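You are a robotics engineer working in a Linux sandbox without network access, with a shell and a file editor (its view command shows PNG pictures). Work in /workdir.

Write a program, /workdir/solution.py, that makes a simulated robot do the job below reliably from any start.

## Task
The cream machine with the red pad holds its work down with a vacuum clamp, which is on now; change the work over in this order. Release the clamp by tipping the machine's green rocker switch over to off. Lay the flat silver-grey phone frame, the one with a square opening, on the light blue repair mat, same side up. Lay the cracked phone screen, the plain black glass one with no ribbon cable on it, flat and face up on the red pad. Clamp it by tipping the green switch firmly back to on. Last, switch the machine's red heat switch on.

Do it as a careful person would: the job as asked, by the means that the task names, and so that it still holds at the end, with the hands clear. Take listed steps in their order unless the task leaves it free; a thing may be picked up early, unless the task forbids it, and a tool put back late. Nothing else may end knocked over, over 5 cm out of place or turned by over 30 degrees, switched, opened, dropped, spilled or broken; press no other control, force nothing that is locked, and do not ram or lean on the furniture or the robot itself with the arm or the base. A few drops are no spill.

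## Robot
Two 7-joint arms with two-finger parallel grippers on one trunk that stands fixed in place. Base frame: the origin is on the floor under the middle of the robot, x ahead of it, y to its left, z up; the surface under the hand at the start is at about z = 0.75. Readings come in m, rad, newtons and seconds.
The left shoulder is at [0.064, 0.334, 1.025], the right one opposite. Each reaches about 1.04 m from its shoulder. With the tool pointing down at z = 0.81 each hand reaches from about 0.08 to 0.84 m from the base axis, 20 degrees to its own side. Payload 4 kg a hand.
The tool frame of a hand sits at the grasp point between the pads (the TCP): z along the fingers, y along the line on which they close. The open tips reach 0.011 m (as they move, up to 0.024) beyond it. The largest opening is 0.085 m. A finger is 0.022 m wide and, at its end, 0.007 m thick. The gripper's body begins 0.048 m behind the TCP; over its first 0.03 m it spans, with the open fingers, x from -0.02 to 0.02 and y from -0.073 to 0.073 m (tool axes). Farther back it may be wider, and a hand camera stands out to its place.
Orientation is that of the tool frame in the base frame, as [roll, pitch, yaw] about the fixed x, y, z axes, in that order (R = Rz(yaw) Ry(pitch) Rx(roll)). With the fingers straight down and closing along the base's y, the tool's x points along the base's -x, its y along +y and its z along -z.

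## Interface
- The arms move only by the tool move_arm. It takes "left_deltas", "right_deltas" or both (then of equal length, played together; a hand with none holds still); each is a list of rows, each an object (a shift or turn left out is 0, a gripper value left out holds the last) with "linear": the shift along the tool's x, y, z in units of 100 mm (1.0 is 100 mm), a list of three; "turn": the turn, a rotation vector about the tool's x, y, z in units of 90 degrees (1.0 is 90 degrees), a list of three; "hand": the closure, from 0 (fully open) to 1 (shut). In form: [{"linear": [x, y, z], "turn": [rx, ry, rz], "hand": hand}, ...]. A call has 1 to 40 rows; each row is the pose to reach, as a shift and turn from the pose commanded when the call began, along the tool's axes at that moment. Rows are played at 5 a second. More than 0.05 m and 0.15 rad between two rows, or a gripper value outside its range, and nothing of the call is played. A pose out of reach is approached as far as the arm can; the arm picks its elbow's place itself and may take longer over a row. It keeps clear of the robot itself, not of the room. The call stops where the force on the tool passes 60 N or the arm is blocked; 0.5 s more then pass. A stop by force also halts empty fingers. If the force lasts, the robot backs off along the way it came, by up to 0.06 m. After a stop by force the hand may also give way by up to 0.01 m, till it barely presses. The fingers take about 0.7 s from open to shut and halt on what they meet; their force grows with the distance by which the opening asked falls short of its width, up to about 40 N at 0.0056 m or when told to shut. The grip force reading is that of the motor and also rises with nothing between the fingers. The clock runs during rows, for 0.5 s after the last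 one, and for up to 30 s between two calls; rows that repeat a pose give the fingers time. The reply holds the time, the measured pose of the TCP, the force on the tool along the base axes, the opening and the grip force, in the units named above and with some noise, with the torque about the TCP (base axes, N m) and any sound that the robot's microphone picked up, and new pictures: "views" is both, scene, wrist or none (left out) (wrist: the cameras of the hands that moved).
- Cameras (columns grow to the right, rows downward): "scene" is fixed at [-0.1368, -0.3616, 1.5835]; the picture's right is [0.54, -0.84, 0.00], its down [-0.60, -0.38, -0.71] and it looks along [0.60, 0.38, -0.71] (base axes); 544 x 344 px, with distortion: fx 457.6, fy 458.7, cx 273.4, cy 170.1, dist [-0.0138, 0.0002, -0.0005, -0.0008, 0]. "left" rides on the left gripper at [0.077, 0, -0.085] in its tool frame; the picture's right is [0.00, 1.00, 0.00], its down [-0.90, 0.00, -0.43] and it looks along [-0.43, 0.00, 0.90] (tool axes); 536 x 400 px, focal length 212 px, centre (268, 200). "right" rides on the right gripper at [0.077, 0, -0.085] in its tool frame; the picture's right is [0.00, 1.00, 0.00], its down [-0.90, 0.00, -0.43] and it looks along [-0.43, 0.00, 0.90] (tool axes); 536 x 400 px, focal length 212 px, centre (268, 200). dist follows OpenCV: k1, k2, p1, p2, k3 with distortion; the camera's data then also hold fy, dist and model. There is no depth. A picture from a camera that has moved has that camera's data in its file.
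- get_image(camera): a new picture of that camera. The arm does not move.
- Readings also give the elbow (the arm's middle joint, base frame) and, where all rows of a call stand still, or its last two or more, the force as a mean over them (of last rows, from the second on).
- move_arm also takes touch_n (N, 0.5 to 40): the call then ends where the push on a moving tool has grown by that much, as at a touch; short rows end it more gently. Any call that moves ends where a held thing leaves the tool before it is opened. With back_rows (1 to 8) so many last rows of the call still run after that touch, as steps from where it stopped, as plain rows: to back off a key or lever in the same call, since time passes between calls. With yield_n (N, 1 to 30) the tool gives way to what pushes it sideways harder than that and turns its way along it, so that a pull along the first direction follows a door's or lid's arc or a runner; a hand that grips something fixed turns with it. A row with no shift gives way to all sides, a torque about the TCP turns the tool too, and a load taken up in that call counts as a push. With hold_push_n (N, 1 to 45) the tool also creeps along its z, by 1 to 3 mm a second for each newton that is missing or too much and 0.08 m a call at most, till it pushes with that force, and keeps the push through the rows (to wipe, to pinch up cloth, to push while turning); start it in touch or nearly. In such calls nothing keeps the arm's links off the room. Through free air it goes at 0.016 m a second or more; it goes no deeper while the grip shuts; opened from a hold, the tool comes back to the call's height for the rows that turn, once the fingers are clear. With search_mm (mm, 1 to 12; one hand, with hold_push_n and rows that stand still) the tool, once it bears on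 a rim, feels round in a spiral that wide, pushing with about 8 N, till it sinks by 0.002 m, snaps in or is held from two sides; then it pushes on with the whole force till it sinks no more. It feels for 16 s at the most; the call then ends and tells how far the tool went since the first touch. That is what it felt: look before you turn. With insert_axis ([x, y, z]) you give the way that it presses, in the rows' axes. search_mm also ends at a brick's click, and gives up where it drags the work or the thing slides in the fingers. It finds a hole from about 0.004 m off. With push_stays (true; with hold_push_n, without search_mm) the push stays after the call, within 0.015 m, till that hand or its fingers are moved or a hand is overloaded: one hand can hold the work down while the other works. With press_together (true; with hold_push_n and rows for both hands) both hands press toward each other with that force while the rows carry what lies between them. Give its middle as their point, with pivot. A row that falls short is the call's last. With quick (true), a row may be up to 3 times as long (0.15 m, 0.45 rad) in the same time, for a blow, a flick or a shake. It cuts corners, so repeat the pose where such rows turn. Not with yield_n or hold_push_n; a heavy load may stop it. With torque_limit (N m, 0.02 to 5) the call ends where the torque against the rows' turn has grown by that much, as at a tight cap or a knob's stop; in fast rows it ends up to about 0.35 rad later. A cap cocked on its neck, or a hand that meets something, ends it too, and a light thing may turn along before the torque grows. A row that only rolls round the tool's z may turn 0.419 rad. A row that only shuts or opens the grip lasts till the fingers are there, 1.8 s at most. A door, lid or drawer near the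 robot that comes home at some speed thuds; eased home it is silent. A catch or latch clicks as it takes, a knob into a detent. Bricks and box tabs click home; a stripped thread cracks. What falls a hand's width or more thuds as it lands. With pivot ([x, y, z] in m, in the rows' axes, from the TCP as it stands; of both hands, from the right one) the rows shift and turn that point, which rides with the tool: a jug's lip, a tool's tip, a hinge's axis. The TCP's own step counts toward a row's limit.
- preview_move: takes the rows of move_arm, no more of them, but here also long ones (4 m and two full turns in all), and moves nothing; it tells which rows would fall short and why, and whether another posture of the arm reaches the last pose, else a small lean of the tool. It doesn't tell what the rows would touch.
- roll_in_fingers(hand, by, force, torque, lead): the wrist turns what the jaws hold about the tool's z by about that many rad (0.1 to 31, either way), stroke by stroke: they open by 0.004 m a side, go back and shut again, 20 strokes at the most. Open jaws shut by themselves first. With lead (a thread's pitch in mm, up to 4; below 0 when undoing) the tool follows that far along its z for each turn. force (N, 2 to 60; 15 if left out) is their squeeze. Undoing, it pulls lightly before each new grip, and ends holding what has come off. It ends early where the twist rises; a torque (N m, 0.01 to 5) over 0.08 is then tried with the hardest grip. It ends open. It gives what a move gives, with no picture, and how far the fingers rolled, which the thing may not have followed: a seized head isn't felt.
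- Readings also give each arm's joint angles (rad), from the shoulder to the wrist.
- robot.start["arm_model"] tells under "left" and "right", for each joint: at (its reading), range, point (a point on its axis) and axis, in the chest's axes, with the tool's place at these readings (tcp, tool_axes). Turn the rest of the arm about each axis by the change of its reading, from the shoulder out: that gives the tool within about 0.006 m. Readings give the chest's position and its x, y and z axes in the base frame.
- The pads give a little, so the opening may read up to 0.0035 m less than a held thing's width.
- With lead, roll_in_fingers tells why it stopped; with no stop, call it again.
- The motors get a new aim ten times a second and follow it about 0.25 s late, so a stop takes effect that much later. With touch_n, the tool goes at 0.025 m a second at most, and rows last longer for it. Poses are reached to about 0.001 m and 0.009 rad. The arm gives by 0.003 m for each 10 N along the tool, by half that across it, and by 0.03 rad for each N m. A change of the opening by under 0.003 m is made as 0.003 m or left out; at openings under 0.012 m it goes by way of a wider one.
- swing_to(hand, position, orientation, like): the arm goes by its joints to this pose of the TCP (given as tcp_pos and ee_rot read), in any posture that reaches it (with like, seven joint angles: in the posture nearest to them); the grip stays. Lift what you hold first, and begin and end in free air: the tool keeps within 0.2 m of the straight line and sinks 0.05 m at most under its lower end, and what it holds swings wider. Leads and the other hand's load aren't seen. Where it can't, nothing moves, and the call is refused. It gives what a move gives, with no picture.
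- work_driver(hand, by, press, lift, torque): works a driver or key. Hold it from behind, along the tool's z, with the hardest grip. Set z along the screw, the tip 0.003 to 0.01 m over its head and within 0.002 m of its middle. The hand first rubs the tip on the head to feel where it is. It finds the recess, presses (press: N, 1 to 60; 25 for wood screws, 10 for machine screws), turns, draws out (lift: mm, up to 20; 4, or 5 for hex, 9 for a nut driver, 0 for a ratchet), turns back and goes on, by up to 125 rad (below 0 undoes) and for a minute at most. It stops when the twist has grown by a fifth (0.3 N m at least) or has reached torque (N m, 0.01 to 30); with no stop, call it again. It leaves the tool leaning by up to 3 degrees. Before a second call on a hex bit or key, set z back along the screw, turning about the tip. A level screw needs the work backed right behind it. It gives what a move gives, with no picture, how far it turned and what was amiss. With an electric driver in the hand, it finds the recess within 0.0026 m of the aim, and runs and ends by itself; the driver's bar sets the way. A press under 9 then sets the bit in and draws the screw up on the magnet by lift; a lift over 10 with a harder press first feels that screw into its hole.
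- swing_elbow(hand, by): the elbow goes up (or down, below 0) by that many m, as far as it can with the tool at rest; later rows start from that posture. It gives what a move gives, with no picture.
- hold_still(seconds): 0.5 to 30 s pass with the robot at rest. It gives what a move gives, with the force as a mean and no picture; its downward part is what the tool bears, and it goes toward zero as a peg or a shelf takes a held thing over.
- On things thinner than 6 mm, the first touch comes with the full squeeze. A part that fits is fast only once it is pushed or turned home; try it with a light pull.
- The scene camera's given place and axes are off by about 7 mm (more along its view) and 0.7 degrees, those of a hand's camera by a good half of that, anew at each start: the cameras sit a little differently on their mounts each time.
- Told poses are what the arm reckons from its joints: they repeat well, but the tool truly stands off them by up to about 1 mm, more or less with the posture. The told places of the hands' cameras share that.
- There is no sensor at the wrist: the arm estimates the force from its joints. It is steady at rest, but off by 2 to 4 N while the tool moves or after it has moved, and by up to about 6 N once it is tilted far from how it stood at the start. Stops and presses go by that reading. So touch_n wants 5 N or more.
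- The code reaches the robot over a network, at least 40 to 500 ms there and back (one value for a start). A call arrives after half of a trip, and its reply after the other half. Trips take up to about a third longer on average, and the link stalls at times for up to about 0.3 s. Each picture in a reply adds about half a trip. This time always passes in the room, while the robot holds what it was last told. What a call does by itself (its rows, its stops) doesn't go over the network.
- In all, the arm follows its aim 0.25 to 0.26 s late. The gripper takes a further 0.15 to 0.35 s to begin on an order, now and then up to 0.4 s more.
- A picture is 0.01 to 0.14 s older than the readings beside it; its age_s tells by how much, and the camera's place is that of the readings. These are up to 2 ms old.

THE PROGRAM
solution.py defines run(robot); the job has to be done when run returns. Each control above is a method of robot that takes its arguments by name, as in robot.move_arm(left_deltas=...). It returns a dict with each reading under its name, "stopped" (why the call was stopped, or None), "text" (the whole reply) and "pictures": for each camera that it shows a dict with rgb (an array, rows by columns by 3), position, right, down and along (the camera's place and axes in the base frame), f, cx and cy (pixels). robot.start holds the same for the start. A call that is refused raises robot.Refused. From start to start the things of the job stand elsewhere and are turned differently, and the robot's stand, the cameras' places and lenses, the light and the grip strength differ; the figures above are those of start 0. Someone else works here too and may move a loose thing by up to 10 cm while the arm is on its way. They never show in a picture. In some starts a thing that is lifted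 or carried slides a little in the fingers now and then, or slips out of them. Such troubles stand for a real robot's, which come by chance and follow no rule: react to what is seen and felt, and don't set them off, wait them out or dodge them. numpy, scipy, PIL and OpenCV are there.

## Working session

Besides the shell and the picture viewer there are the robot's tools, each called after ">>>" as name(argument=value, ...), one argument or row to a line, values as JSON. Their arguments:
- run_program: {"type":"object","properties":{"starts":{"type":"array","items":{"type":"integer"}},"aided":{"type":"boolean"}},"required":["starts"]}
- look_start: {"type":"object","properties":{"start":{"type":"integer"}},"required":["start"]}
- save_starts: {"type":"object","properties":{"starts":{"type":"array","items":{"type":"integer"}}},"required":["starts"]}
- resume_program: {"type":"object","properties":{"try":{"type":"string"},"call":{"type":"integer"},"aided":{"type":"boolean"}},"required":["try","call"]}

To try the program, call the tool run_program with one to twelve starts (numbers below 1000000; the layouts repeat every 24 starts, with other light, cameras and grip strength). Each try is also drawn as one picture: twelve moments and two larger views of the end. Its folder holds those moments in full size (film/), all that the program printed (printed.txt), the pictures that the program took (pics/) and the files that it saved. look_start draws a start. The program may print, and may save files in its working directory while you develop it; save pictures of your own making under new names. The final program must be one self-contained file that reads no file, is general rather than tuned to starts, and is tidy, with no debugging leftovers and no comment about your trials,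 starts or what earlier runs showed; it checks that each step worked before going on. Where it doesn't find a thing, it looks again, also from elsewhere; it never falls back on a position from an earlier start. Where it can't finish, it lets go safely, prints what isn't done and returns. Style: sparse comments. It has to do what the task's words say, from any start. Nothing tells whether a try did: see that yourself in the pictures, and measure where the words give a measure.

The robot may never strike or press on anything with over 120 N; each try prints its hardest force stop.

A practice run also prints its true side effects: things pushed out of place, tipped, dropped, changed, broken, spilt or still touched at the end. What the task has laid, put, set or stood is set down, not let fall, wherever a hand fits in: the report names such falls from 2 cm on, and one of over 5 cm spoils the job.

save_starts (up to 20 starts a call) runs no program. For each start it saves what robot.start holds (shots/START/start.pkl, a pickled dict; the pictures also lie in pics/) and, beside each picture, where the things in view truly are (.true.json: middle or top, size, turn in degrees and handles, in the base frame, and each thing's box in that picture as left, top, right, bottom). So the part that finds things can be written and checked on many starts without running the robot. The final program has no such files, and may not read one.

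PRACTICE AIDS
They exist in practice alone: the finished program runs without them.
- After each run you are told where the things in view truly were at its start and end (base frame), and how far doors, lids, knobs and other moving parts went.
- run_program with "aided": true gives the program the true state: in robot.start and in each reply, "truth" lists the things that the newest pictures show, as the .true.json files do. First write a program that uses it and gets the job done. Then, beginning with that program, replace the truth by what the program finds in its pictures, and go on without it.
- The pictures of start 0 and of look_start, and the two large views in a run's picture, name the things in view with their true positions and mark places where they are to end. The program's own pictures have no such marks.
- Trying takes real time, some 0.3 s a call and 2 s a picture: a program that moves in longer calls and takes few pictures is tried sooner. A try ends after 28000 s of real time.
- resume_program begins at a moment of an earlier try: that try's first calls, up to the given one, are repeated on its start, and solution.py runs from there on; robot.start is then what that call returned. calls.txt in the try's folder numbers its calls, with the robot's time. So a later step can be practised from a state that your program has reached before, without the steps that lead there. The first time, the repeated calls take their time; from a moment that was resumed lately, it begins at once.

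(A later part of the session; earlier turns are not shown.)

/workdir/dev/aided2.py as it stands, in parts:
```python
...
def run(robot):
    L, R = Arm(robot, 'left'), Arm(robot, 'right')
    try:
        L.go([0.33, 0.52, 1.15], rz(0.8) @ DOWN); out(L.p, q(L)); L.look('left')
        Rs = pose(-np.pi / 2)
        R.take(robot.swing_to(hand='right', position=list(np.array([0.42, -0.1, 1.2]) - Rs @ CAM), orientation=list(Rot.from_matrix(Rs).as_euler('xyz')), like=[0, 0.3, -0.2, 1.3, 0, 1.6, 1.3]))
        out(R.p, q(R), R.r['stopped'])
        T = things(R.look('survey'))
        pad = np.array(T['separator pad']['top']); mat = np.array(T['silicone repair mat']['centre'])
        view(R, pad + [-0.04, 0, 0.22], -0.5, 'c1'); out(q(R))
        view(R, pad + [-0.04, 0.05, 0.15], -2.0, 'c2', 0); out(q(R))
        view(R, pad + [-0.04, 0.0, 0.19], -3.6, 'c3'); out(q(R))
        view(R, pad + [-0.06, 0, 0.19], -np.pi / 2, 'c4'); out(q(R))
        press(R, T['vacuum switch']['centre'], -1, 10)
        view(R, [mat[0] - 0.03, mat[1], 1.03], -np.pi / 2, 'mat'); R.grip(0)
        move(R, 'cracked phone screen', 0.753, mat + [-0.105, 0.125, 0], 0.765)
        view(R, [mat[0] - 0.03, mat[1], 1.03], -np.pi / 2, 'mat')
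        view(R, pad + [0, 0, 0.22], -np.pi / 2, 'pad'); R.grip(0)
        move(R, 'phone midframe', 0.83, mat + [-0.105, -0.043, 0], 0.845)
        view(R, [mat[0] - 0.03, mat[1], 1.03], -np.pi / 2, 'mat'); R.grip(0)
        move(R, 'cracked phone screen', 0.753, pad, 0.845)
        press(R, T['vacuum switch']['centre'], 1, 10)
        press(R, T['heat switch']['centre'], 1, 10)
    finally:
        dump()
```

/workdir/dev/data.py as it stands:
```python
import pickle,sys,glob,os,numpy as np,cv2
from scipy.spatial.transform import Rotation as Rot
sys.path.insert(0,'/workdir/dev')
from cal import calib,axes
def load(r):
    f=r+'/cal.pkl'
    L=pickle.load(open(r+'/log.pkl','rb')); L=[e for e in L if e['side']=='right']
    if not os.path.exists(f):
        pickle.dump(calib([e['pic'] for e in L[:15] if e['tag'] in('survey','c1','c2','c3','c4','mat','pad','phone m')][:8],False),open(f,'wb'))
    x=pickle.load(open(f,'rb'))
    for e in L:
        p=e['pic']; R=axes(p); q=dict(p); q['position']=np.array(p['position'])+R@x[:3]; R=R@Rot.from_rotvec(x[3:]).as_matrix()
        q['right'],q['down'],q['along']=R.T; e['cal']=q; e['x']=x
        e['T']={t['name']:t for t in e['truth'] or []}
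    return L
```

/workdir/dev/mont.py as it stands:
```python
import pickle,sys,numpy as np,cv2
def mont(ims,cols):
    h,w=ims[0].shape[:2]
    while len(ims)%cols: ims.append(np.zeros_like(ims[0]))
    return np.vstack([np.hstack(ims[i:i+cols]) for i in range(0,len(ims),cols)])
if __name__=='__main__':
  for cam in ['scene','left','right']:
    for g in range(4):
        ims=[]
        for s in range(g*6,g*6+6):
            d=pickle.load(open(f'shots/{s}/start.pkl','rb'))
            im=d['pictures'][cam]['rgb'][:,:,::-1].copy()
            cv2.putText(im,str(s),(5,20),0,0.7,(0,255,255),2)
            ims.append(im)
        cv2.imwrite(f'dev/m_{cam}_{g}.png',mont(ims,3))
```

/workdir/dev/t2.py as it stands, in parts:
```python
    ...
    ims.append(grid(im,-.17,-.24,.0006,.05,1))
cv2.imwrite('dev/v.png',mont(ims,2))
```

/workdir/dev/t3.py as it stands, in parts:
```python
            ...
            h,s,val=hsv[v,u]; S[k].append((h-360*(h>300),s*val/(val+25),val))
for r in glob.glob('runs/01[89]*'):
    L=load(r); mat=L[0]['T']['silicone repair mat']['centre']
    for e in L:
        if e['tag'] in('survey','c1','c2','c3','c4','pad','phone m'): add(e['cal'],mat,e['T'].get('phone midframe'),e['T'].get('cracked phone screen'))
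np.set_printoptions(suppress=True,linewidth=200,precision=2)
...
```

```bash
cd /workdir && mkdir -p src && cat > src/a_vision.py <<'EOF'
"""Changes the work over on the heated screen separator, by the right hand and its camera."""
import itertools

import cv2
import numpy as np
from numpy.linalg import inv, norm
from scipy.optimize import least_squares
from scipy.spatial.transform import Rotation

BENCH_Z = 0.75
MAT_Z = BENCH_Z + 0.003
PAD_Z = BENCH_Z + 0.080

# The machine's parts, from the middle of its pad; x points away from the control panel.
VACUUM_SWITCH = np.array([-0.100, 0.050, -0.016])
HEAT_SWITCH = np.array([-0.100, 0.080, -0.016])
DISPLAY = np.array([-0.100, -0.004, -0.022])

SHOULDER = np.array([0.064, -0.334, 1.025])
# The part of the hand camera's picture that the gripper may cover.
GRIPPER = np.array([(0, 280), (150, 215), (212, 212), (212, 312), (324, 312), (324, 212),
                    (386, 215), (536, 280), (536, 400), (0, 400)])


class Unfinished(Exception):
    pass


# Geometry: poses are 4x4 matrices.

def rigid(position=(0, 0, 0), turn=(0, 0, 0)):
    position, turn = np.broadcast_arrays(position, turn)
    pose = np.zeros(position.shape[:-1] + (4, 4))
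    pose[..., :3, :3] = Rotation.from_rotvec(turn.astype(float)).as_matrix()
    pose[..., :3, 3] = position
    pose[..., 3, 3] = 1
    return pose


def shift(x=0.0, y=0.0, z=0.0):
    return rigid((x, y, z))


def level(position, yaw):
    return rigid(position, (0, 0, yaw))


def at(pose, points=(0, 0, 0)):
    return np.asarray(points) @ pose[:3, :3].T + pose[:3, 3]


def yaw_of(pose):
    """Heading, in a range that the wrist can turn through without meeting its stop."""
    return (np.arctan2(-pose[0, 1], pose[1, 1]) - 0.3) % (2 * np.pi) - 2 * np.pi + 0.3


def tilt_of(pose):
    return np.arccos(np.clip(pose[2, 2], -1, 1))


def turn_between(a, b):
    return Rotation.from_matrix(a[:3, :3].T @ b[:3, :3]).as_rotvec()


def spaced(length, step):
    return np.linspace(-length / 2, length / 2, max(2, round(length / step) + 1))


def patch(length, width, step, middle=(0, 0, 0)):
    return np.array([(x, y, 0) for x in spaced(length, step) for y in spaced(width, step)]) + middle


def outline(length, width, step, middle=(0, 0, 0), corner=0.008):
    """Points along a rectangle's sides, short of its corners, and their outward normals."""
    sides = [((x, s * width / 2, 0), (0, s, 0)) for s in (-1, 1) for x in spaced(length - 2 * corner, step)]
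    ends = [((s * length / 2, y, 0), (s, 0, 0)) for s in (-1, 1) for y in spaced(width - 2 * corner, step)]
    points, normals = np.array(sides + ends).transpose(1, 0, 2)
    return np.array([points + middle, normals])


def ramp(value, low, high):
    return np.clip((value - low) / (high - low), 0, 1)


# Vision

class Picture:
    """A hand camera's picture, sorted into colours. What the gripper hides reads as NaN."""

    def __init__(self, shot, mount_error):
        self.rgb = np.ascontiguousarray(shot['rgb'], np.uint8)
        self.lens = np.array([[shot['f'], 0, shot['cx'] - 0.5], [0, shot['f'], shot['cy'] - 0.5], [0, 0, 1]])
        self.told_pose = np.eye(4)
        self.told_pose[:3] = np.transpose([shot[key] for key in ('right', 'down', 'along', 'position')])
        self.pose = self.told_pose @ mount_error
        self.projection = self.lens @ inv(self.pose)[:3]

        rgb = cv2.GaussianBlur(self.rgb.astype(np.float32), (0, 0), 0.7)
        hue, saturation, value = cv2.split(cv2.cvtColor(rgb, cv2.COLOR_RGB2HSV))
        saturation *= value / (value + 25)

        def tint(middle, spread, least):
            off = abs((hue - middle + 180) % 360 - 180)
            return ramp(off, spread + 4, spread - 4) * ramp(saturation, least - 0.1, least + 0.1)

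        neutral = ramp(saturation, 0.28, 0.16)
        self.layers = {
            'red': tint(2, 18, 0.35), 'amber': tint(35, 20, 0.35), 'green': tint(142, 28, 0.3),
            'cyan': tint(194, 14, 0.42), 'plain': ramp(saturation, 0.35, 0.5),
            'grey': neutral * ramp(value, 20, 55), 'black': neutral * (1 - 0.4 * ramp(value, 50, 100)),
            'glow': ramp(rgb[..., 0], 60, 220),
            'colour': np.dstack([rgb / (value[..., None] + 25), 0.3 * np.log(value + 25)])}
        hidden = cv2.fillPoly(np.zeros(value.shape, np.uint8), [GRIPPER], 1) > 0
        for layer in self.layers.values():
            layer[hidden] = np.nan

    def read(self, layer, poses, points):
        """The layer at a thing's points: one row for each of the poses it might have."""
        cameras = (self.projection @ poses.reshape(-1, 4, 4)).astype(np.float32)
        points = np.c_[points, np.ones(len(points))].T.astype(np.float32)
        u, v, depth = (cameras[:, row] @ points for row in range(3))
        depth = np.maximum(depth, 1e-3)
        return cv2.remap(self.layers[layer], u / depth, v / depth, cv2.INTER_LINEAR, borderValue=[np.nan] * 4)

    def across(self, layer, poses, edge, gap):
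        points, normals = edge
        return self.read(layer, poses, points - gap * normals) - self.read(layer, poses, points + gap * normals)


def mean(values, unseen):
    return np.where(np.isnan(values), unseen, values).mean(axis=1)


class Thing:
    """A shape of known size, found by searching for the pose that scores best in a picture."""
    colour, spot, heights, pitch, enough = None, (0, 0, 0), (), 0.01, 0.5
    freedom = (0.01, 0.01, 0, 0, 0, 0.1)

    def score(self, picture, poses, gap):
        raise NotImplementedError

    def fits(self, picture, pose):
        return self.score(picture, pose, 0.003)[0] > self.enough

    def refine(self, picture, pose, freedom, gaps=(0.008, 0.005, 0.003, 0.0015), count=300):
        random = np.random.default_rng(0)
        best = random.normal(size=(30, 6)) * freedom
        best -= best.mean(axis=0)
        for gap in np.repeat(gaps, 5):
            spread = random.normal(size=(count, 30)) @ (best - best.mean(axis=0)) / 5
            tries = best[:10].mean(axis=0) + spread + random.normal(size=(count, 6)) * freedom * gap * 10
            scores = self.score(picture, pose @ rigid(tries[:, :3], tries[:, 3:]), gap)
            best = tries[np.argsort(-scores)[:30]]
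        return pose @ rigid(*best[:10].mean(axis=0).reshape(2, 3))

    def guesses(self, picture, height, count=4):
        places = patch(0.7, 0.7, self.pitch, (*at(picture.pose)[:2], height + self.spot[2]))
        places = places[picture.read(self.colour, np.eye(4), places)[0] > 0.5]
        if not len(places):
            return
        poses = [level(places, yaw) @ rigid(np.negative(self.spot)) for yaw in np.radians(range(0, 360, 10))]
        scores = np.concatenate([self.score(picture, some, max(self.pitch, 0.008)) for some in poses])
        poses = np.concatenate(poses)
        for _ in range(count):
            if scores.max() > self.enough / 3:
                best = poses[scores.argmax()]
                scores[(norm(poses[:, :3, 3] - at(best), axis=1) < 0.04) & (poses[:, :3, 0] @ best[:3, 0] > self.alike)] = 0
                yield best

    def find(self, picture):
        guesses = [guess for height in self.heights for guess in self.guesses(picture, height)]
        found = [self.refine(picture, guess, self.freedom) for guess in guesses]
        found = [pose for pose in found if self.fits(picture, pose)]
        return max(found, key=lambda pose: self.score(picture, pose, 0.002)[0], default=None)


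class Machine(Thing):
    name, colour, spot, heights, pitch, enough = 'machine', 'green', VACUUM_SWITCH, (PAD_Z,), 0.005, 0.3
    alike = -2
    pad = outline(0.104, 0.190, 0.008)
    rocker = outline(0.022, 0.014, 0.004, corner=0.003)

    def score(self, picture, poses, gap):
        score = np.sqrt(np.maximum(mean(picture.across('red', poses, self.pad, gap), 0.1), 0))
        for colour, middle in (('green', VACUUM_SWITCH), ('red', HEAT_SWITCH)):
            edge = mean(picture.across(colour, poses @ rigid(middle), self.rocker, min(gap, 0.005)), 0)
            score = score * np.maximum(edge, 0) ** 0.25
        return score


class Mat(Thing):
    name, colour, heights, pitch, enough = 'repair mat', 'cyan', (MAT_Z,), 0.02, 0.4
    alike = -2
    size = (0.30, 0.45)
    edge = outline(*size, 0.015)
    face = patch(0.28, 0.43, 0.04)

    def score(self, picture, poses, gap):
        return mean(picture.across('cyan', poses, self.edge, 2 * gap), 0.3) * np.sqrt(mean(picture.read('cyan', poses, self.face), 0.7))


class Plate(Thing):
    """A flat phone part. Its pose is the middle of its top face, with x along its length."""
    heights, enough = (MAT_Z, (MAT_Z + PAD_Z) / 2, PAD_Z), 0.5
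    freedom = (0.012, 0.008, 0.015, 0.15, 0.35, 0.1)

    def __init__(self, name, colour, size, opening=None):
        self.name, self.colour = name, colour
        self.length, self.width, self.thickness = size
        self.spot = (0.02, 0, 0)
        self.alike = 0 if opening else -2
        self.edge = outline(self.length, self.width, 0.012)
        self.face = patch(self.length - 0.014, self.width - 0.012, 0.016)
        if opening:
            length, width, middle = opening
            self.edge = np.hstack([self.edge, outline(length, width, 0.012, (middle, 0, 0), 0.005)])
            solid = abs(self.face[:, :2] - (middle, 0)) > (length / 2 + 0.003, width / 2 + 0.003)
            self.face = self.face[solid.any(axis=1)]

    def score(self, picture, poses, gap):
        step = picture.across('colour', poses, self.edge, gap)
        contrast = np.einsum('ijk,ijk->ij', step, step)
        edge = mean(contrast / (contrast + 0.04), 0.4)
        return edge * mean(picture.read(self.colour, poses, self.face), 0.85) ** 2


MACHINE, MAT = Machine(), Mat()
FRAME = Plate('phone frame', 'grey', (0.158, 0.074, 0.0025), opening=(0.060, 0.049, -0.030))
SCREEN = Plate('cracked screen', 'black', (0.159, 0.0725, 0.0017))
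EOF
cat > dev/t4.py <<'EOF'
from data import *
import time
sys.path.insert(0,'/workdir/src')
from a_vision import *
np.set_printoptions(suppress=True,linewidth=200,precision=1)
def err(T,P,c,yaw,per=180,dz=0):
    if T is None: return 'None'
    return '%s yaw %.1f tilt %.1f s %.2f'%((at(T)-c-[0,0,dz])*1e3,(np.degrees(yaw_of(T))-yaw+per/2)%per-per/2,np.degrees(tilt_of(T)),TH.score(P,T,.003)[0])
for r in sys.argv[1:]:
    L=load(r); print(r)
    T0=L[0]['T']
    for i,e in enumerate(L):
        P=Picture(e['pic'],rigid(e['x'][:3],e['x'][3:])); tag=e['tag']
        jobs=[]
        if tag in('survey','c4','switch','pad'): jobs.append((MACHINE,T0['separator pad']['top'],0,360,0))
        if tag in('survey','mat'): jobs.append((MAT,T0['silicone repair mat']['centre'],0,180,0))
        if tag in('survey','mat','pad','cracked','phone m','placed','after'):
            for TH,n,per in((FRAME,'phone midframe',360),(SCREEN,'cracked phone screen',180)):
                t=e['T'].get(n,{'centre':[0,0,0],'yaw':0}); jobs.append((TH,t['centre'],t['yaw'],per,.001))
        for TH,c,yaw,per,dz in jobs:
            t=time.time(); T=TH.find(P)
            if T is not None or c[2]: print(i,tag,TH.name,err(T,P,np.array(c),yaw,per,dz),'%.1fs'%(time.time()-t))
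EOF
python dev/t4.py runs/019_start4
```

```text
runs/019_start4
0 survey machine None 0.0s
0 survey repair mat [-0.5 -2.   0. ] yaw -0.0 tilt 0.0 s 0.71 0.1s
0 survey phone frame [-0.1 -1.5 -5. ] yaw 1.1 tilt 9.1 s 0.70 0.5s
0 survey cracked screen [ -13.9 -170.8  158.4] yaw -4.4 tilt 28.7 s 0.59 0.5s
4 c4 machine None 0.1s
5 switch machine [ 0.1 -1.9  0. ] yaw -0.3 tilt 0.0 s 0.71 0.1s
6 mat repair mat [0.1 2.6 0. ] yaw -0.1 tilt 0.0 s 0.60 0.1s
6 mat phone frame None 0.5s
6 mat cracked screen [-1.  -1.2 -8. ] yaw 0.2 tilt 3.0 s 0.83 0.4s
7 cracked phone frame None 0.4s
7 cracked cracked screen [ 0.6 -2.2 -1.8] yaw -0.1 tilt 3.8 s 0.91 0.3s
12 placed phone frame None 0.4s
12 placed cracked screen [ 0.3 -3.1 -2.1] yaw -0.4 tilt 3.5 s 0.91 0.4s
13 mat repair mat [-0.8  3.   0. ] yaw -0.3 tilt 0.0 s 0.58 0.1s
13 mat phone frame None 0.5s
13 mat cracked screen [-0.7  1.2 -7.1] yaw -1.0 tilt 4.6 s 0.88 0.4s
14 pad machine [ 0.2 -1.8  0. ] yaw -0.4 tilt 0.0 s 0.75 0.1s
14 pad phone frame [-0.1 -1.5 -0.9] yaw 0.4 tilt 1.3 s 0.87 0.5s
14 pad cracked screen [ -95.4 -300.   -22.3] yaw 5.2 tilt 11.9 s 0.63 0.4s
15 phone m phone frame [-0.9 -2.1 -0.4] yaw 0.2 tilt 4.3 s 0.89 0.4s
15 phone m cracked screen [ -46.2 -353.6   42.4] yaw 7.3 tilt 12.1 s 0.62 0.4s
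20 placed phone frame [ 0.3 -1.8 -1.8] yaw 0.0 tilt 2.7 s 0.88 0.4s
20 placed cracked screen [ -76.3 -104.    14.3] yaw 1.4 tilt 7.2 s 0.68 0.3s
21 mat repair mat [-0.1  2.7  0. ] yaw -0.2 tilt 0.0 s 0.58 0.1s
21 mat phone frame None 0.5s
21 mat cracked screen [-1.3  1.5 -8.3] yaw -0.7 tilt 3.4 s 0.88 0.4s
22 cracked phone frame None 0.4s
22 cracked cracked screen [ 0.5 -1.4 -3. ] yaw -0.5 tilt 1.9 s 0.91 0.4s
27 after phone frame [ -3.5   8.3 -11.4] yaw -0.1 tilt 0.6 s 0.57 0.5s
27 after cracked screen [ 0.4 -1.6 -7.6] yaw -4.2 tilt 34.3 s 0.82 0.4s
28 cracked phone frame [-1.4  5.3 -9.1] yaw -1.3 tilt 1.9 s 0.50 0.5s
28 cracked cracked screen [ 0.9 -2.7 -3.3] yaw -4.8 tilt 34.7 s 0.80 0.4s
```

```bash
cd /workdir && python - <<'EOF'
s=open('src/a_vision.py').read()
s=s.replace('''        return edge * mean(picture.read(self.colour, poses, self.face), 0.85) ** 2
''','''        return edge * mean(picture.read(self.colour, poses, self.face), 0.85) ** 2

    def edges_near(self, picture, pose):
        """Where along each normal of the outline the colour steps most, and whether clearly."""
        points, normals = self.fine_edge
        pixel = picture.pixel_size(pose)
        offsets = np.arange(-3, 3.1, 0.25) * pixel
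        steps = np.array([norm(picture.across('colour', pose, (points + offset * normals, normals), pixel)[0], axis=1)
                          for offset in offsets])
        weights = np.nan_to_num(steps) ** 6 + 1e-12
        return offsets @ weights / weights.sum(axis=0), steps.max(axis=0)

    def refine(self, picture, pose, freedom, **options):
        pose = super().refine(picture, pose, freedom, **options)
        points, normals = self.fine_edge
        for _ in range(2):
            offsets, steps = self.edges_near(picture, pose)
            clear = steps > 0.12
            rays = at(pose, points + offsets[:, None] * normals)[clear] - at(picture.pose)

            def misfit(change):
                back = inv(pose @ rigid(*(change * freedom).reshape(2, 3)))
                eye, ways = at(back @ picture.pose), rays @ back[:3, :3].T
                hits = eye - ways * eye[2] / ways[:, 2:]
                return np.r_[np.sum((hits - points[clear]) * normals[clear], axis=1) * 1000, 0.1 * change]

            change = least_squares(misfit, np.zeros(6), loss='cauchy', f_scale=0.4).x
            pose = pose @ rigid(*(change * freedom).reshape(2, 3))
        return pose

    def stats(self, picture, pose):
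        offsets, steps = self.edges_near(picture, pose)
        seen = ~np.isnan(steps)
        sharp = (steps > 0.12) & (abs(offsets) < picture.pixel_size(pose))
        return seen.mean(), sharp.sum() / max(seen.sum(), 1), np.nanmean(picture.read(self.colour, pose, self.face)), np.nanmean(picture.read('amber', pose, patch(.15,.066,.002)))
''')
s=s.replace('''        self.edge = outline(self.length, self.width, 0.012)
''','''        self.fine_edge = outline(self.length, self.width, 0.003)
''').replace('''            self.edge = np.hstack([self.edge, outline(length, width, 0.012, (middle, 0, 0), 0.005)])
''','''            self.fine_edge = np.hstack([self.fine_edge, outline(length, width, 0.003, (middle, 0, 0), 0.005)])
''').replace('''            self.face = self.face[solid.any(axis=1)]
''','''            self.face = self.face[solid.any(axis=1)]
        self.edge = self.fine_edge[:, ::4]
''').replace('''    def across(self''','''    def pixel_size(self, pose):
        return norm(at(pose) - at(self.pose)) / self.lens[0, 0]

    def across(self''')
open('src/a_vision.py','w').write(s)
s=open('dev/t4.py').read()
s=s.replace("TH.score(P,T,.003)[0])","TH.score(P,T,.003)[0])+(' seen %.2f sharp %.2f face %.2f amber %.3f'%TH.stats(P,T) if isinstance(TH,Plate) else '')").replace("if T is not None or c[2]:","if T is not None:").replace(",'%.1fs'%(time.time()-t)","")
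open('dev/t4.py','w').write(s)
EOF
python dev/t4.py runs/019_start4 runs/019_start16 | grep -v 'machine\|repair'
```

```text
runs/019_start4
0 survey phone frame [-1.2 -1.1  0. ] yaw 0.2 tilt 14.6 s 0.67 seen 0.87 sharp 0.75 face 1.00 amber 0.000
0 survey cracked screen [ -21.5 -153.   142.7] yaw 3.0 tilt 26.1 s 0.61 seen 1.00 sharp 0.80 face 1.00 amber 0.000
6 mat cracked screen [-0.7 -0.8 -5.6] yaw -0.4 tilt 4.7 s 0.85 seen 0.91 sharp 0.99 face 0.99 amber 0.000
7 cracked cracked screen [ 0.2 -2.  -3. ] yaw -0.2 tilt 8.0 s 0.91 seen 1.00 sharp 0.89 face 1.00 amber 0.000
12 placed cracked screen [-0.3 -2.  -3.5] yaw -0.2 tilt 7.5 s 0.91 seen 1.00 sharp 0.87 face 1.00 amber 0.000
13 mat cracked screen [-1.   1.3 -7.5] yaw -0.8 tilt 3.8 s 0.89 seen 1.00 sharp 0.99 face 0.99 amber 0.000
14 pad phone frame [ 0.2 -1.3 -1.3] yaw 0.7 tilt 1.7 s 0.85 seen 0.94 sharp 0.84 face 1.00 amber 0.000
14 pad cracked screen [ -33.6 -390.1   77.9] yaw -22.5 tilt 26.5 s 0.55 seen 0.75 sharp 0.64 face 0.99 amber 0.000
15 phone m phone frame [-0.8 -2.1 -1.2] yaw 0.7 tilt 2.0 s 0.89 seen 1.00 sharp 0.83 face 1.00 amber 0.000
15 phone m cracked screen [ -23.2 -360.1   71.9] yaw 1.5 tilt 17.8 s 0.52 seen 0.70 sharp 0.73 face 0.99 amber 0.000
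20 placed phone frame [-0.3 -2.4 -2.8] yaw 0.3 tilt 1.6 s 0.86 seen 1.00 sharp 0.62 face 1.00 amber 0.000
20 placed cracked screen [-81.4 -95.2   1.7] yaw -0.1 tilt 0.7 s 0.66 seen 0.96 sharp 0.81 face 0.98 amber 0.000
21 mat cracked screen [-1.   1.2 -7.2] yaw -0.8 tilt 3.8 s 0.89 seen 1.00 sharp 1.00 face 1.00 amber 0.000
22 cracked cracked screen [-0.3 -1.4 -3.5] yaw -0.2 tilt 8.5 s 0.91 seen 1.00 sharp 0.86 face 1.00 amber 0.000
27 after phone frame [ -4.3  10.  -12.9] yaw -0.3 tilt 0.8 s 0.56 seen 0.50 sharp 0.92 face 1.00 amber 0.000
27 after cracked screen [-0.1 -1.5 -2.8] yaw -4.4 tilt 35.7 s 0.81 seen 0.91 sharp 0.96 face 1.00 amber 0.000
28 cracked cracked screen [ 0.1 -2.  -0.7] yaw -4.4 tilt 35.9 s 0.83 seen 0.92 sharp 0.94 face 1.00 amber 0.000
runs/019_start16
0 survey cracked screen [ -1.3  18.4 -27.2] yaw -0.7 tilt 3.2 s 0.86 seen 1.00 sharp 1.00 face 0.99 amber 0.000
6 mat cracked screen [ 0.6  2.1 -7.6] yaw -0.3 tilt 3.6 s 0.87 seen 0.92 sharp 1.00 face 1.00 amber 0.000
7 cracked cracked screen [ 0.3  1.8 -6.2] yaw -0.1 tilt 7.2 s 0.93 seen 1.00 sharp 0.88 face 1.00 amber 0.000
12 placed cracked screen [ 0.3  1.  -6.3] yaw -0.3 tilt 7.0 s 0.93 seen 1.00 sharp 0.88 face 1.00 amber 0.000
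13 mat cracked screen [-0.2  3.1 -8.6] yaw -0.5 tilt 3.1 s 0.91 seen 1.00 sharp 1.00 face 0.99 amber 0.000
14 pad phone frame [ 1.9 -0.4 -7.4] yaw -0.5 tilt 4.2 s 0.67 seen 0.64 sharp 0.93 face 1.00 amber 0.001
14 pad cracked screen [ -26.2 -400.    83. ] yaw -19.4 tilt 26.3 s 0.54 seen 0.75 sharp 0.67 face 0.98 amber 0.000
15 phone m phone frame [ 1.5  0.3 -6.4] yaw -0.6 tilt 0.9 s 0.89 seen 1.00 sharp 0.88 face 1.00 amber 0.002
20 placed phone frame [ 2.9  0.9 -8.3] yaw -0.5 tilt 9.4 s 0.88 seen 1.00 sharp 0.70 face 1.00 amber 0.000
20 placed cracked screen [-81.  -94.9  -0.3] yaw -0.0 tilt 16.8 s 0.66 seen 0.88 sharp 0.85 face 0.98 amber 0.000
21 mat cracked screen [-0.4  3.5 -9.7] yaw -0.7 tilt 2.9 s 0.90 seen 1.00 sharp 1.00 face 0.99 amber 0.000
22 cracked cracked screen [ 1.1  1.8 -5.2] yaw 0.3 tilt 1.0 s 0.93 seen 1.00 sharp 0.87 face 1.00 amber 0.000
27 placed cracked screen [ 1.7 -0.1 -6.2] yaw -0.2 tilt 6.0 s 0.92 seen 1.00 sharp 0.89 face 1.00 amber 0.000
```

```bash
cd /workdir && python - <<'EOF'
s=open('src/a_vision.py').read()
s=s.replace("""np.dstack([rgb / (value[..., None] + 25), 0.3 * np.log(value + 25)])}""","""rgb @ np.float32([[1, 0, 0.1], [-1, -1, 0.15], [0, 1, 0.1]]) / 150}""")
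s=s.replace("(0.159, 0.0725, 0.0017)","(0.160, 0.0735, 0.0017)")
s=s.replace("'amber', pose, patch(.15,.066,.002)))","'amber', pose, patch(.15,.066,.002))), np.nanmean(picture.read('plain', pose, self.edge[0]+.004*self.edge[1]))")
open('src/a_vision.py','w').write(s)
s=open('dev/t4.py').read()
s=s.replace("amber %.3f'","amber %.3f out %.2f'")
open('dev/t4.py','w').write(s)
EOF
python dev/t4.py runs/019_start4 runs/019_start16 runs/019_start6 | grep -v 'machine\|repair'
```

```text
runs/019_start4
0 survey phone frame [ 0.2 -1.6 -1.3] yaw 0.5 tilt 4.5 s 0.69 seen 0.87 sharp 0.89 face 1.00 amber 0.000 out 0.51
0 survey cracked screen [-0.8  3.9 -5.5] yaw -0.2 tilt 0.7 s 0.52 seen 1.00 sharp 1.00 face 0.77 amber 0.000 out 1.00
6 mat cracked screen [ 1.2 -1.8  0.1] yaw -0.2 tilt 0.3 s 0.83 seen 0.91 sharp 1.00 face 0.97 amber 0.000 out 1.00
7 cracked cracked screen [ 1.1 -2.3  1.4] yaw -0.2 tilt 0.4 s 0.93 seen 1.00 sharp 1.00 face 0.99 amber 0.000 out 1.00
12 placed cracked screen [ 0.7 -2.3  0.8] yaw -0.1 tilt 0.7 s 0.92 seen 1.00 sharp 1.00 face 0.99 amber 0.000 out 1.00
13 mat cracked screen [ 1.2 -1.3 -0.4] yaw -0.5 tilt 0.4 s 0.88 seen 1.00 sharp 1.00 face 0.98 amber 0.000 out 1.00
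14 pad phone frame [ 0.3 -1.4  0.8] yaw 0.6 tilt 0.8 s 0.86 seen 0.94 sharp 0.98 face 1.00 amber 0.000 out 0.61
15 phone m phone frame [-0.2 -1.8  0.8] yaw 0.5 tilt 0.8 s 0.89 seen 1.00 sharp 0.94 face 1.00 amber 0.000 out 0.66
20 placed phone frame [ 0.6 -1.7  0.8] yaw -0.1 tilt 0.5 s 0.94 seen 1.00 sharp 1.00 face 1.00 amber 0.000 out 0.68
20 placed cracked screen [ 1.4 -2.3  1.8] yaw -0.1 tilt 1.1 s 0.62 seen 0.54 sharp 1.00 face 1.00 amber 0.000 out 1.00
21 mat cracked screen [ 0.9 -1.  -1.4] yaw -0.3 tilt 0.3 s 0.89 seen 1.00 sharp 1.00 face 0.98 amber 0.000 out 1.00
22 cracked cracked screen [ 0.8 -2.   1.1] yaw -0.4 tilt 0.7 s 0.92 seen 1.00 sharp 1.00 face 0.99 amber 0.000 out 1.00
27 after phone frame [ 0.1 -0.1 -0.4] yaw -0.2 tilt 0.2 s 0.58 seen 0.49 sharp 1.00 face 1.00 amber 0.000 out 0.83
27 after cracked screen [ 0.6 -1.7  0.5] yaw -4.0 tilt 35.2 s 0.75 seen 0.91 sharp 0.98 face 0.99 amber 0.000 out 0.91
28 cracked phone frame [ 0.  -0.4 -0.1] yaw -0.2 tilt 0.5 s 0.51 seen 0.33 sharp 1.00 face 1.00 amber 0.000 out 0.89
28 cracked cracked screen [ 0.5 -2.   0.6] yaw -4.1 tilt 35.0 s 0.78 seen 0.91 sharp 0.98 face 1.00 amber 0.000 out 0.90
runs/019_start16
0 survey cracked screen [ 2.1  4.6 -7. ] yaw -0.1 tilt 0.7 s 0.76 seen 1.00 sharp 1.00 face 0.92 amber 0.000 out 1.00
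6 mat cracked screen [ 2.1  1.3 -3.4] yaw -0.1 tilt 0.5 s 0.87 seen 0.92 sharp 1.00 face 0.99 amber 0.000 out 1.00
7 cracked cracked screen [ 1.2  1.5 -2.9] yaw -0.0 tilt 0.1 s 0.93 seen 1.00 sharp 1.00 face 1.00 amber 0.000 out 1.00
12 placed cracked screen [ 1.1  0.3 -3. ] yaw -0.1 tilt 1.2 s 0.94 seen 1.00 sharp 1.00 face 1.00 amber 0.000 out 1.00
13 mat cracked screen [ 1.5  1.3 -3.9] yaw -0.1 tilt 0.8 s 0.91 seen 1.00 sharp 1.00 face 0.99 amber 0.000 out 1.00
14 pad phone frame [ 1.9 -0.5 -6.9] yaw -0.4 tilt 4.8 s 0.67 seen 0.64 sharp 0.96 face 1.00 amber 0.001 out 0.45
15 phone m phone frame [ 1.8  0.  -4.1] yaw -0.4 tilt 0.3 s 0.88 seen 1.00 sharp 0.89 face 1.00 amber 0.002 out 0.62
20 placed phone frame [ 1.6  0.7 -3.4] yaw -0.4 tilt 0.5 s 0.92 seen 1.00 sharp 1.00 face 1.00 amber 0.000 out 0.68
20 placed cracked screen [ 1.6  0.6 -1.6] yaw -0.1 tilt 2.1 s 0.60 seen 0.52 sharp 1.00 face 1.00 amber 0.000 out 1.00
21 mat phone frame [ 1.3  0.8 -4.3] yaw -0.3 tilt 0.3 s 0.63 seen 0.61 sharp 1.00 face 0.98 amber 0.000 out 0.74
21 mat cracked screen [ 1.6  1.3 -3.4] yaw -0.3 tilt 0.8 s 0.88 seen 1.00 sharp 1.00 face 0.98 amber 0.000 out 1.00
22 cracked cracked screen [ 0.8  0.7 -2.5] yaw -0.1 tilt 1.3 s 0.93 seen 1.00 sharp 1.00 face 1.00 amber 0.000 out 1.00
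27 placed cracked screen [ 2.2 -0.2 -2.5] yaw -0.2 tilt 0.9 s 0.91 seen 1.00 sharp 0.99 face 1.00 amber 0.000 out 1.00
runs/019_start6
0 survey phone frame [-1.3 -2.2 -2.9] yaw 0.1 tilt 0.8 s 0.80 seen 0.90 sharp 1.00 face 1.00 amber 0.000 out 0.63
0 survey cracked screen [-1.1  1.3 -5.3] yaw 0.0 tilt 0.8 s 0.67 seen 0.75 sharp 1.00 face 0.95 amber 0.000 out 1.00
6 mat cracked screen [-0.5 -1.2 -0.8] yaw -0.2 tilt 0.3 s 0.85 seen 0.91 sharp 1.00 face 0.98 amber 0.000 out 1.00
7 cracked cracked screen [ 0.2 -1.7 -0.1] yaw -0.3 tilt 0.2 s 0.94 seen 1.00 sharp 1.00 face 1.00 amber 0.000 out 1.00
12 placed cracked screen [-0.3 -2.  -0.5] yaw 0.1 tilt 0.6 s 0.92 seen 1.00 sharp 1.00 face 0.99 amber 0.000 out 1.00
13 mat cracked screen [-0.6 -1.3 -2. ] yaw 0.2 tilt 0.6 s 0.90 seen 1.00 sharp 1.00 face 0.99 amber 0.000 out 1.00
14 pad phone frame [-1.3 -0.7  0.3] yaw 0.2 tilt 0.7 s 0.83 seen 0.88 sharp 0.98 face 1.00 amber 0.000 out 0.62
15 phone m phone frame [-1.5 -0.8  0. ] yaw 0.1 tilt 0.2 s 0.87 seen 1.00 sharp 0.99 face 0.99 amber 0.000 out 0.66
21 phone m phone frame [-1.5 -0.7  0.1] yaw -0.3 tilt 0.7 s 0.81 seen 1.00 sharp 0.92 face 0.99 amber 0.000 out 0.53
26 placed phone frame [-1.5 -1.3  0.1] yaw -0.4 tilt 0.1 s 0.90 seen 1.00 sharp 1.00 face 0.99 amber 0.000 out 0.68
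26 placed cracked screen [-0.6 -1.2  0.4] yaw 0.1 tilt 1.7 s 0.58 seen 0.51 sharp 1.00 face 1.00 amber 0.000 out 1.00
27 mat cracked screen [-0.6 -1.1 -1.7] yaw 0.1 tilt 0.3 s 0.90 seen 1.00 sharp 1.00 face 0.99 amber 0.000 out 1.00
28 cracked cracked screen [-0.4 -2.  -0.4] yaw 0.2 tilt 0.6 s 0.93 seen 1.00 sharp 1.00 face 1.00 amber 0.000 out 1.00
33 placed cracked screen [-1.7 -0.3  1.2] yaw 0.4 tilt 0.3 s 0.91 seen 1.00 sharp 0.99 face 1.00 amber 0.000 out 1.00
```

```bash
cd /workdir && python - <<'EOF'
s=open('src/a_vision.py').read()
i=s.index('    def stats(self'); j=s.index('MACHINE, MAT =')
s=s[:i]+'''    def fits(self, picture, pose):
        """A sharp outline, the right colour, and no amber ribbon cable as the spare displays have."""
        offsets, steps = self.edges_near(picture, pose)
        seen = ~np.isnan(steps)
        sharp = (steps > 0.12) & (abs(offsets) < 1.3 * picture.pixel_size(pose))
        return (seen.mean() > 0.3 and sharp.sum() > 0.7 * seen.sum()
                and BENCH_Z - 0.03 < pose[2, 3] < PAD_Z + 0.06
                and mean(picture.read(self.colour, pose, self.fine_face), 0.9)[0] > 0.7
                and mean(picture.read('amber', pose, self.fine_face), 0)[0] < 0.01)


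'''+s[j:]
s=s.replace('''        self.face = patch(self.length - 0.014, self.width - 0.012, 0.016)
''','''        self.fine_face = patch(self.length - 0.010, self.width - 0.010, 0.003)
''').replace('''            solid = abs(self.face[:, :2] - (middle, 0)) > (length / 2 + 0.003, width / 2 + 0.003)
            self.face = self.face[solid.any(axis=1)]
        self.edge = self.fine_edge[:, ::4]
''','''            solid = abs(self.fine_face[:, :2] - (middle, 0)) > (length / 2 + 0.004, width / 2 + 0.004)
            self.fine_face = self.fine_face[solid.any(axis=1)]
        self.edge, self.face = self.fine_edge[:, ::4], self.fine_face[::17]
''')
s=s.replace('''    def find(self, picture):
        guesses = [guess for height in self.heights for guess in self.guesses(picture, height)]
''','''    def find(self, picture, *hints):
        guesses = [*hints, *(guess for height in self.heights for guess in self.guesses(picture, height))]
''')
s=s.replace("""            'glow': ramp(rgb[..., 0], 60, 220),
""","""            'glow': ramp(rgb[..., 0], 60, 220),
            'groove': 1 - value / (cv2.morphologyEx(value, cv2.MORPH_CLOSE, np.ones((5, 5))) + 1),
""")
open('src/a_vision.py','w').write(s)
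EOF
cat > src/b_job.py <<'EOF'


def settled(plate, pose):
    """The pose laid exactly flat if the plate rests on the bench, the mat or the pad."""
    for height in (MAT_Z, PAD_Z):
        if abs(pose[2, 3] - plate.thickness - height) < 0.007 and tilt_of(pose) < 0.06:
            return level((*at(pose)[:2], height + plate.thickness), yaw_of(pose))
    return pose


def close_to(a, b, distance, angle):
    """Whether two poses agree, counting a half turn about the upright as none."""
    turns = [norm(turn_between(a, b @ end)) for end in ENDS]
    return norm(at(a) - at(b)) < distance and min(turns) < angle


def calibrate(pictures):
    """The camera's error on its mount: the one for which rays to the same feature meet."""
    sift = cv2.SIFT_create(1500, contrastThreshold=0.03, enable_precise_upscale=True)
    features = [sift.detectAndCompute(cv2.cvtColor(p.rgb, cv2.COLOR_RGB2GRAY), None) for p in pictures]
    cameras, rays = [], []
    for (a, (spots_a, looks_a)), (b, (spots_b, looks_b)) in itertools.combinations(zip(pictures, features), 2):
        for best, second in cv2.BFMatcher().knnMatch(looks_a, looks_b, 2):
            if best.distance < 0.78 * second.distance:
                cameras.append((a.told_pose, b.told_pose))
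                rays.append(((*spots_a[best.queryIdx].pt, 1), (*spots_b[best.trainIdx].pt, 1)))
    cameras, rays = np.array(cameras), np.array(rays) @ inv(pictures[0].lens).T
    rays /= norm(rays, axis=2, keepdims=True)

    def misses(error):
        true = cameras @ rigid(error[:3], error[3:])
        a, b = np.einsum('nkij,nkj->kni', true[..., :3, :3], rays)
        base = true[:, 1, :3, 3] - true[:, 0, :3, 3]
        lever = np.hypot(norm(np.cross(base, a), axis=1), norm(np.cross(base, b), axis=1))
        return np.sum(base * np.cross(a, b), axis=1) / lever * pictures[0].lens[0, 0]

    error, usual = np.zeros(6), np.repeat([0.004, 0.008], 3)
    for limit in (30, 3, 1, 0.8):
        good = abs(misses(error)) < limit
        error = least_squares(lambda e: np.r_[misses(e)[good], 0.3 * e / usual], error,
                              loss='soft_l1', f_scale=0.3, x_scale=usual).x
    return rigid(error[:3], error[3:]) if good.sum() > 100 else None


# The hand

def leaning(pitch):
    return rigid(turn=(0, np.pi + pitch, 0))


def edge_grip(plate, offset=0.0, pitch=CAMERA_PITCH):
    """The tool in a plate's frame. Upright fingers ride over a plate; a leaning pad's corner gets its edge."""
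    return shift(offset, 0, -plate.thickness) @ leaning(pitch) @ shift(0.011, 0, -0.0151)


def viewing(target, distance):
    return target @ shift(z=distance) @ leaning(CAMERA_PITCH) @ shift(-0.077, 0, 0.085)


def overreach(tools):
    distance = norm(tools[..., :3, 3] - 0.31 * tools[..., :3, 2] - SHOULDER, axis=-1)
    return np.maximum(0, np.maximum(distance - 0.69, 0.28 - distance))


def awkwardness(tool, machine):
    """A cost for a tool pose that is hard to reach or that puts part of the hand into the machine."""
    x, y, z = at(inv(machine) @ tool, HAND_POINTS).T
    top = np.where(x > -0.06, 0, -0.012)
    depth = np.min([x + 0.14, 0.066 - x, 0.111 - abs(y), top - z], axis=0).max()
    yaw = yaw_of(tool)
    return 300 * max(depth, 0) + 200 * overreach(tool) + 0.5 * abs(yaw - EASY_YAW) + 10 * (not -5.4 < yaw < 0.15)


class Arm:
    def __init__(self, robot, side):
        self.robot, self.side = robot, side
        self.note(robot.start)

    def note(self, reply):
        turn = Rotation.from_euler('xyz', reply[f'{self.side}_ee_rot']).as_rotvec()
        self.pose = rigid(reply[f'{self.side}_tcp_pos'], turn)
        self.width = reply[f'{self.side}_width']
        return not reply.get('stopped')

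    def play(self, rows, **options):
        return self.note(self.robot.move_arm(**{f'{self.side}_deltas': rows}, **options))

    def open(self, width=0.085):
        self.play([{'hand': 1 - width / 0.085}])

    def move(self, goal, step=0.04, **options):
        """Goes straight to the goal and comes to rest. False if something stopped it."""
        for _ in range(4):
            way, turn = at(inv(self.pose) @ goal), turn_between(self.pose, goal)
            count = int(np.ceil(max(norm(way) / step, norm(turn) / 0.13, 1)))
            shares = np.minimum(np.arange(1, count + 3) / count, 1)[:40]
            rows = [{'linear': (share * way / 0.1).tolist(), 'turn': (share * turn / (np.pi / 2)).tolist()}
                    for share in shares]
            if not self.play(rows, **options):
                return False
            if count <= 40:
                return True
        return False

    def rise(self, height):
        if self.pose[2, 3] < height - 0.005:
            self.move(shift(z=height - self.pose[2, 3]) @ self.pose, step=0.025)

    def travel(self, goal):
        """Like move, but a wide turn goes the way round that the wrist allows."""
        turn = yaw_of(goal) - yaw_of(self.pose)
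        if abs(turn) > 2.5:
            halfway = rigid(turn=(0, 0, turn / 2)) @ self.pose
            halfway[:3, 3] = (at(self.pose) + at(goal)) / 2
            if not self.move(halfway):
                return False
        return self.move(goal)

    def reached(self, goal):
        return norm(at(self.pose) - at(goal)) < 0.008 and norm(turn_between(self.pose, goal)) < 0.05

    def swing(self, goal):
        """Goes to the goal by the joints, into a posture with the elbow up and the wrist unwound."""
        try:
            self.note(self.robot.swing_to(hand=self.side, position=at(goal).tolist(), like=EASY_POSTURE,
                                          orientation=Rotation.from_matrix(goal[:3, :3]).as_euler('xyz').tolist()))
        except self.robot.Refused:
            self.travel(goal)


# Room on the mat

def free_spots(mat, pictures, vacated=None):
    """Poses at which a plate and the fingers beside it meet nothing on the mat, and the room around each."""
    cell, size = 0.002, np.add(MAT.size, 0.06)
    cells = patch(*size, cell)
    shape = len(spaced(size[0], cell)), -1
    bare = np.fmax.reduce([p.read('cyan', mat, cells[:len(cells) // 2]) for p in pictures])
    return bare
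EOF
echo
```

```text
(no output)
```

```bash
cd /workdir && python - <<'EOF'
s=open('src/b_job.py').read()
s=s[:s.index('# Room on the mat')]+'''# Room on the mat

def free_spots(mat, pictures, litter, vacated=None):
    """Poses at which a plate and the fingers beside it meet nothing, and the room around each."""
    cell = 0.002
    xs, ys = (spaced(side + 0.08, cell) for side in MAT.size)
    cells = np.stack(np.meshgrid(xs, ys, 0, indexing='ij'), axis=-1)[:, :, 0]

    def chart(layer):
        return np.fmax.reduce([p.read(layer, mat @ rigid(cells[:, 0] * (1, 0, 0)), cells[0] * (0, 1, 0)) for p in pictures])

    inside = (np.divide(MAT.size, 2) - abs(cells[..., :2])).min(axis=2)
    taken = (~(chart('cyan') > 0.5) | (chart('groove') > 0.2)) & (inside > 0.007)
    if vacated is not None:
        taken &= (abs(at(inv(vacated) @ mat, cells)[..., :2]) > HALF_PLATE + 0.006).any(axis=2)
    _, blobs, sizes, _ = cv2.connectedComponentsWithStats(taken.astype(np.uint8))
    taken &= sizes[blobs, cv2.CC_STAT_AREA] * cell ** 2 > litter ** 2
    clear = (cv2.distanceTransform((~taken).astype(np.uint8), cv2.DIST_L2, 5) - 0.5) * cell

    def least(values, spots, points):
        x, y = np.moveaxis(spots[:, :2, :3] @ points.T + spots[:, :2, 3:], 1, 0)
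        return map_coordinates(values, [(x - xs[0]) / cell, (y - ys[0]) / cell], order=1, mode='nearest').min(axis=1)

    body = np.vstack([patch(0.14, 0.06, 0.01), outline(*2 * HALF_PLATE, 0.005, corner=0.004)[0]])
    fingers = patch(0.032, 0.100, 0.008, (0.011, 0, 0))
    middles = cells[::2, ::2][np.minimum(clear, inside)[::2, ::2] > HALF_PLATE[1]].reshape(-1, 1, 3)
    spots = rigid(middles, np.outer(EASY_YAW - yaw_of(mat) + spaced(2.9, 0.1), (0, 0, 1))).reshape(-1, 4, 4)
    spots = spots[overreach(mat @ spots @ edge_grip(FRAME)) == 0]
    room = np.minimum(least(np.minimum(clear, inside), spots, body), least(clear, spots, fingers))
    return mat @ spots[room > 0.003], room[room > 0.003]


def two_spots(spots, room):
    """The pair of spots that leaves most room all round, or None."""
    every = len(spots) // 1500 + 1
    spots, room = spots[::every], room[::every]
    along, across = spots[:, :2, 0], spots[:, :2, 1]
    apart = spots[None, :, :2, 3] - spots[:, None, :2, 3]
    cos, sin = abs(along @ along.T), abs(across @ along.T)
    length, width = HALF_PLATE
    gap = np.maximum(abs(np.einsum('ijk,ik->ij', apart, along)) - length * (1 + cos) - (width + FINGER) * sin,
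                     abs(np.einsum('ijk,ik->ij', apart, across)) - width * (1 + cos) - length * sin - FINGER)
    worst = np.minimum(np.maximum(gap, gap.T) / 2, np.minimum.outer(room, room))
    if worst.size and worst.max() > 0.004:
        return spots[list(np.unravel_index(worst.argmax(), worst.shape))]
    return None
'''
open('src/b_job.py','w').write(s)
s=open('src/a_vision.py').read()
s=s.replace('from scipy.optimize','from scipy.ndimage import map_coordinates\nfrom scipy.optimize')
s=s.replace('''SHOULDER = np.array([0.064, -0.334, 1.025])
''','''HALF_PLATE = np.array([0.080, 0.037])
FINGER = 0.013  # what an open finger takes up beside a plate

SHOULDER = np.array([0.064, -0.334, 1.025])
EASY_YAW = -np.pi / 2
EASY_POSTURE = [0, 0.3, -0.2, 1.3, 0, 1.6, 1.3]
CAMERA_PITCH = 0.445  # the lean of the tool at which its camera looks straight down
HAND_POINTS = np.array([(x, y * side, z) for side in (-1, 0, 1) for xs, y, z in (
    ((-0.011, 0.011), 0.050, 0.010), ((-0.011, 0.011), 0.058, -0.020), ((-0.022, 0.022), 0.073, -0.050),
    ((-0.030, 0.100), 0.060, -0.080), ((-0.042, 0.042), 0.040, -0.110)) for x in xs])
''')
s=s.replace('''def at(pose,''','''ENDS = (level((0, 0, 0), 0), level((0, 0, 0), np.pi))


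def at(pose,''')
open('src/a_vision.py','w').write(s)
EOF
cat > dev/t5.py <<'EOF'
from data import *
import time
exec(open('/workdir/src/a_vision.py').read()+open('/workdir/src/b_job.py').read().replace("    def least(values","    global TAKEN; TAKEN=taken\n    def least(values"))
from mont import mont
ims=[]
for r in sorted(glob.glob('runs/01[89]*')):
    L=load(r); P=[Picture(e['pic'],rigid(e['x'][:3],e['x'][3:])) for e in L[:8] if e['tag'] in('survey','mat')]
    mat=MAT.find(P[1]); sc=SCREEN.find(P[1]); t=time.time()
    s0,r0=free_spots(mat,P,.006); s1,r1=free_spots(mat,P,.006,sc); pair=two_spots(s1,r1)
    print(r,len(s0),len(s1),r1.max().round(3),None if pair is None else [(np.round(at(p)-at(mat),3)[:2],round(np.degrees(yaw_of(p)))) for p in pair],'%.1f'%(time.time()-t))
    im=cv2.cvtColor(cv2.resize((~TAKEN).astype(np.uint8)*255,None,fx=1.5,fy=1.5),cv2.COLOR_GRAY2BGR)
    for p in ([] if pair is None else pair):
        c=at(inv(mat)@p,[(.08,.037,0),(.08,-.037,0),(-.08,-.037,0),(-.08,.037,0)]); cv2.polylines(im,[((c[:,[1,0]]+[.265,.19])*750).astype(int)],True,(0,0,255))
    ims.append(im)
cv2.imwrite('dev/v.png',mont(ims,4))
EOF
python dev/t5.py
```

```text
Traceback (most recent call last):
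  File "/workdir/dev/t5.py", line 9, in <module>
    s0,r0=free_spots(mat,P,.006); s1,r1=free_spots(mat,P,.006,sc); pair=two_spots(s1,r1)
          ~~~~~~~~~~^^^^^^^^^^^^
  File "<string>", line 443, in free_spots
  File "<string>", line 44, in rigid
  File "scipy/spatial/transform/_rotation.pyx", line 1280, in scipy.spatial.transform._rotation.Rotation.from_rotvec
ValueError: Expected `rot_vec` to have shape (3,) or (N, 3), got (365, 30, 3)
```

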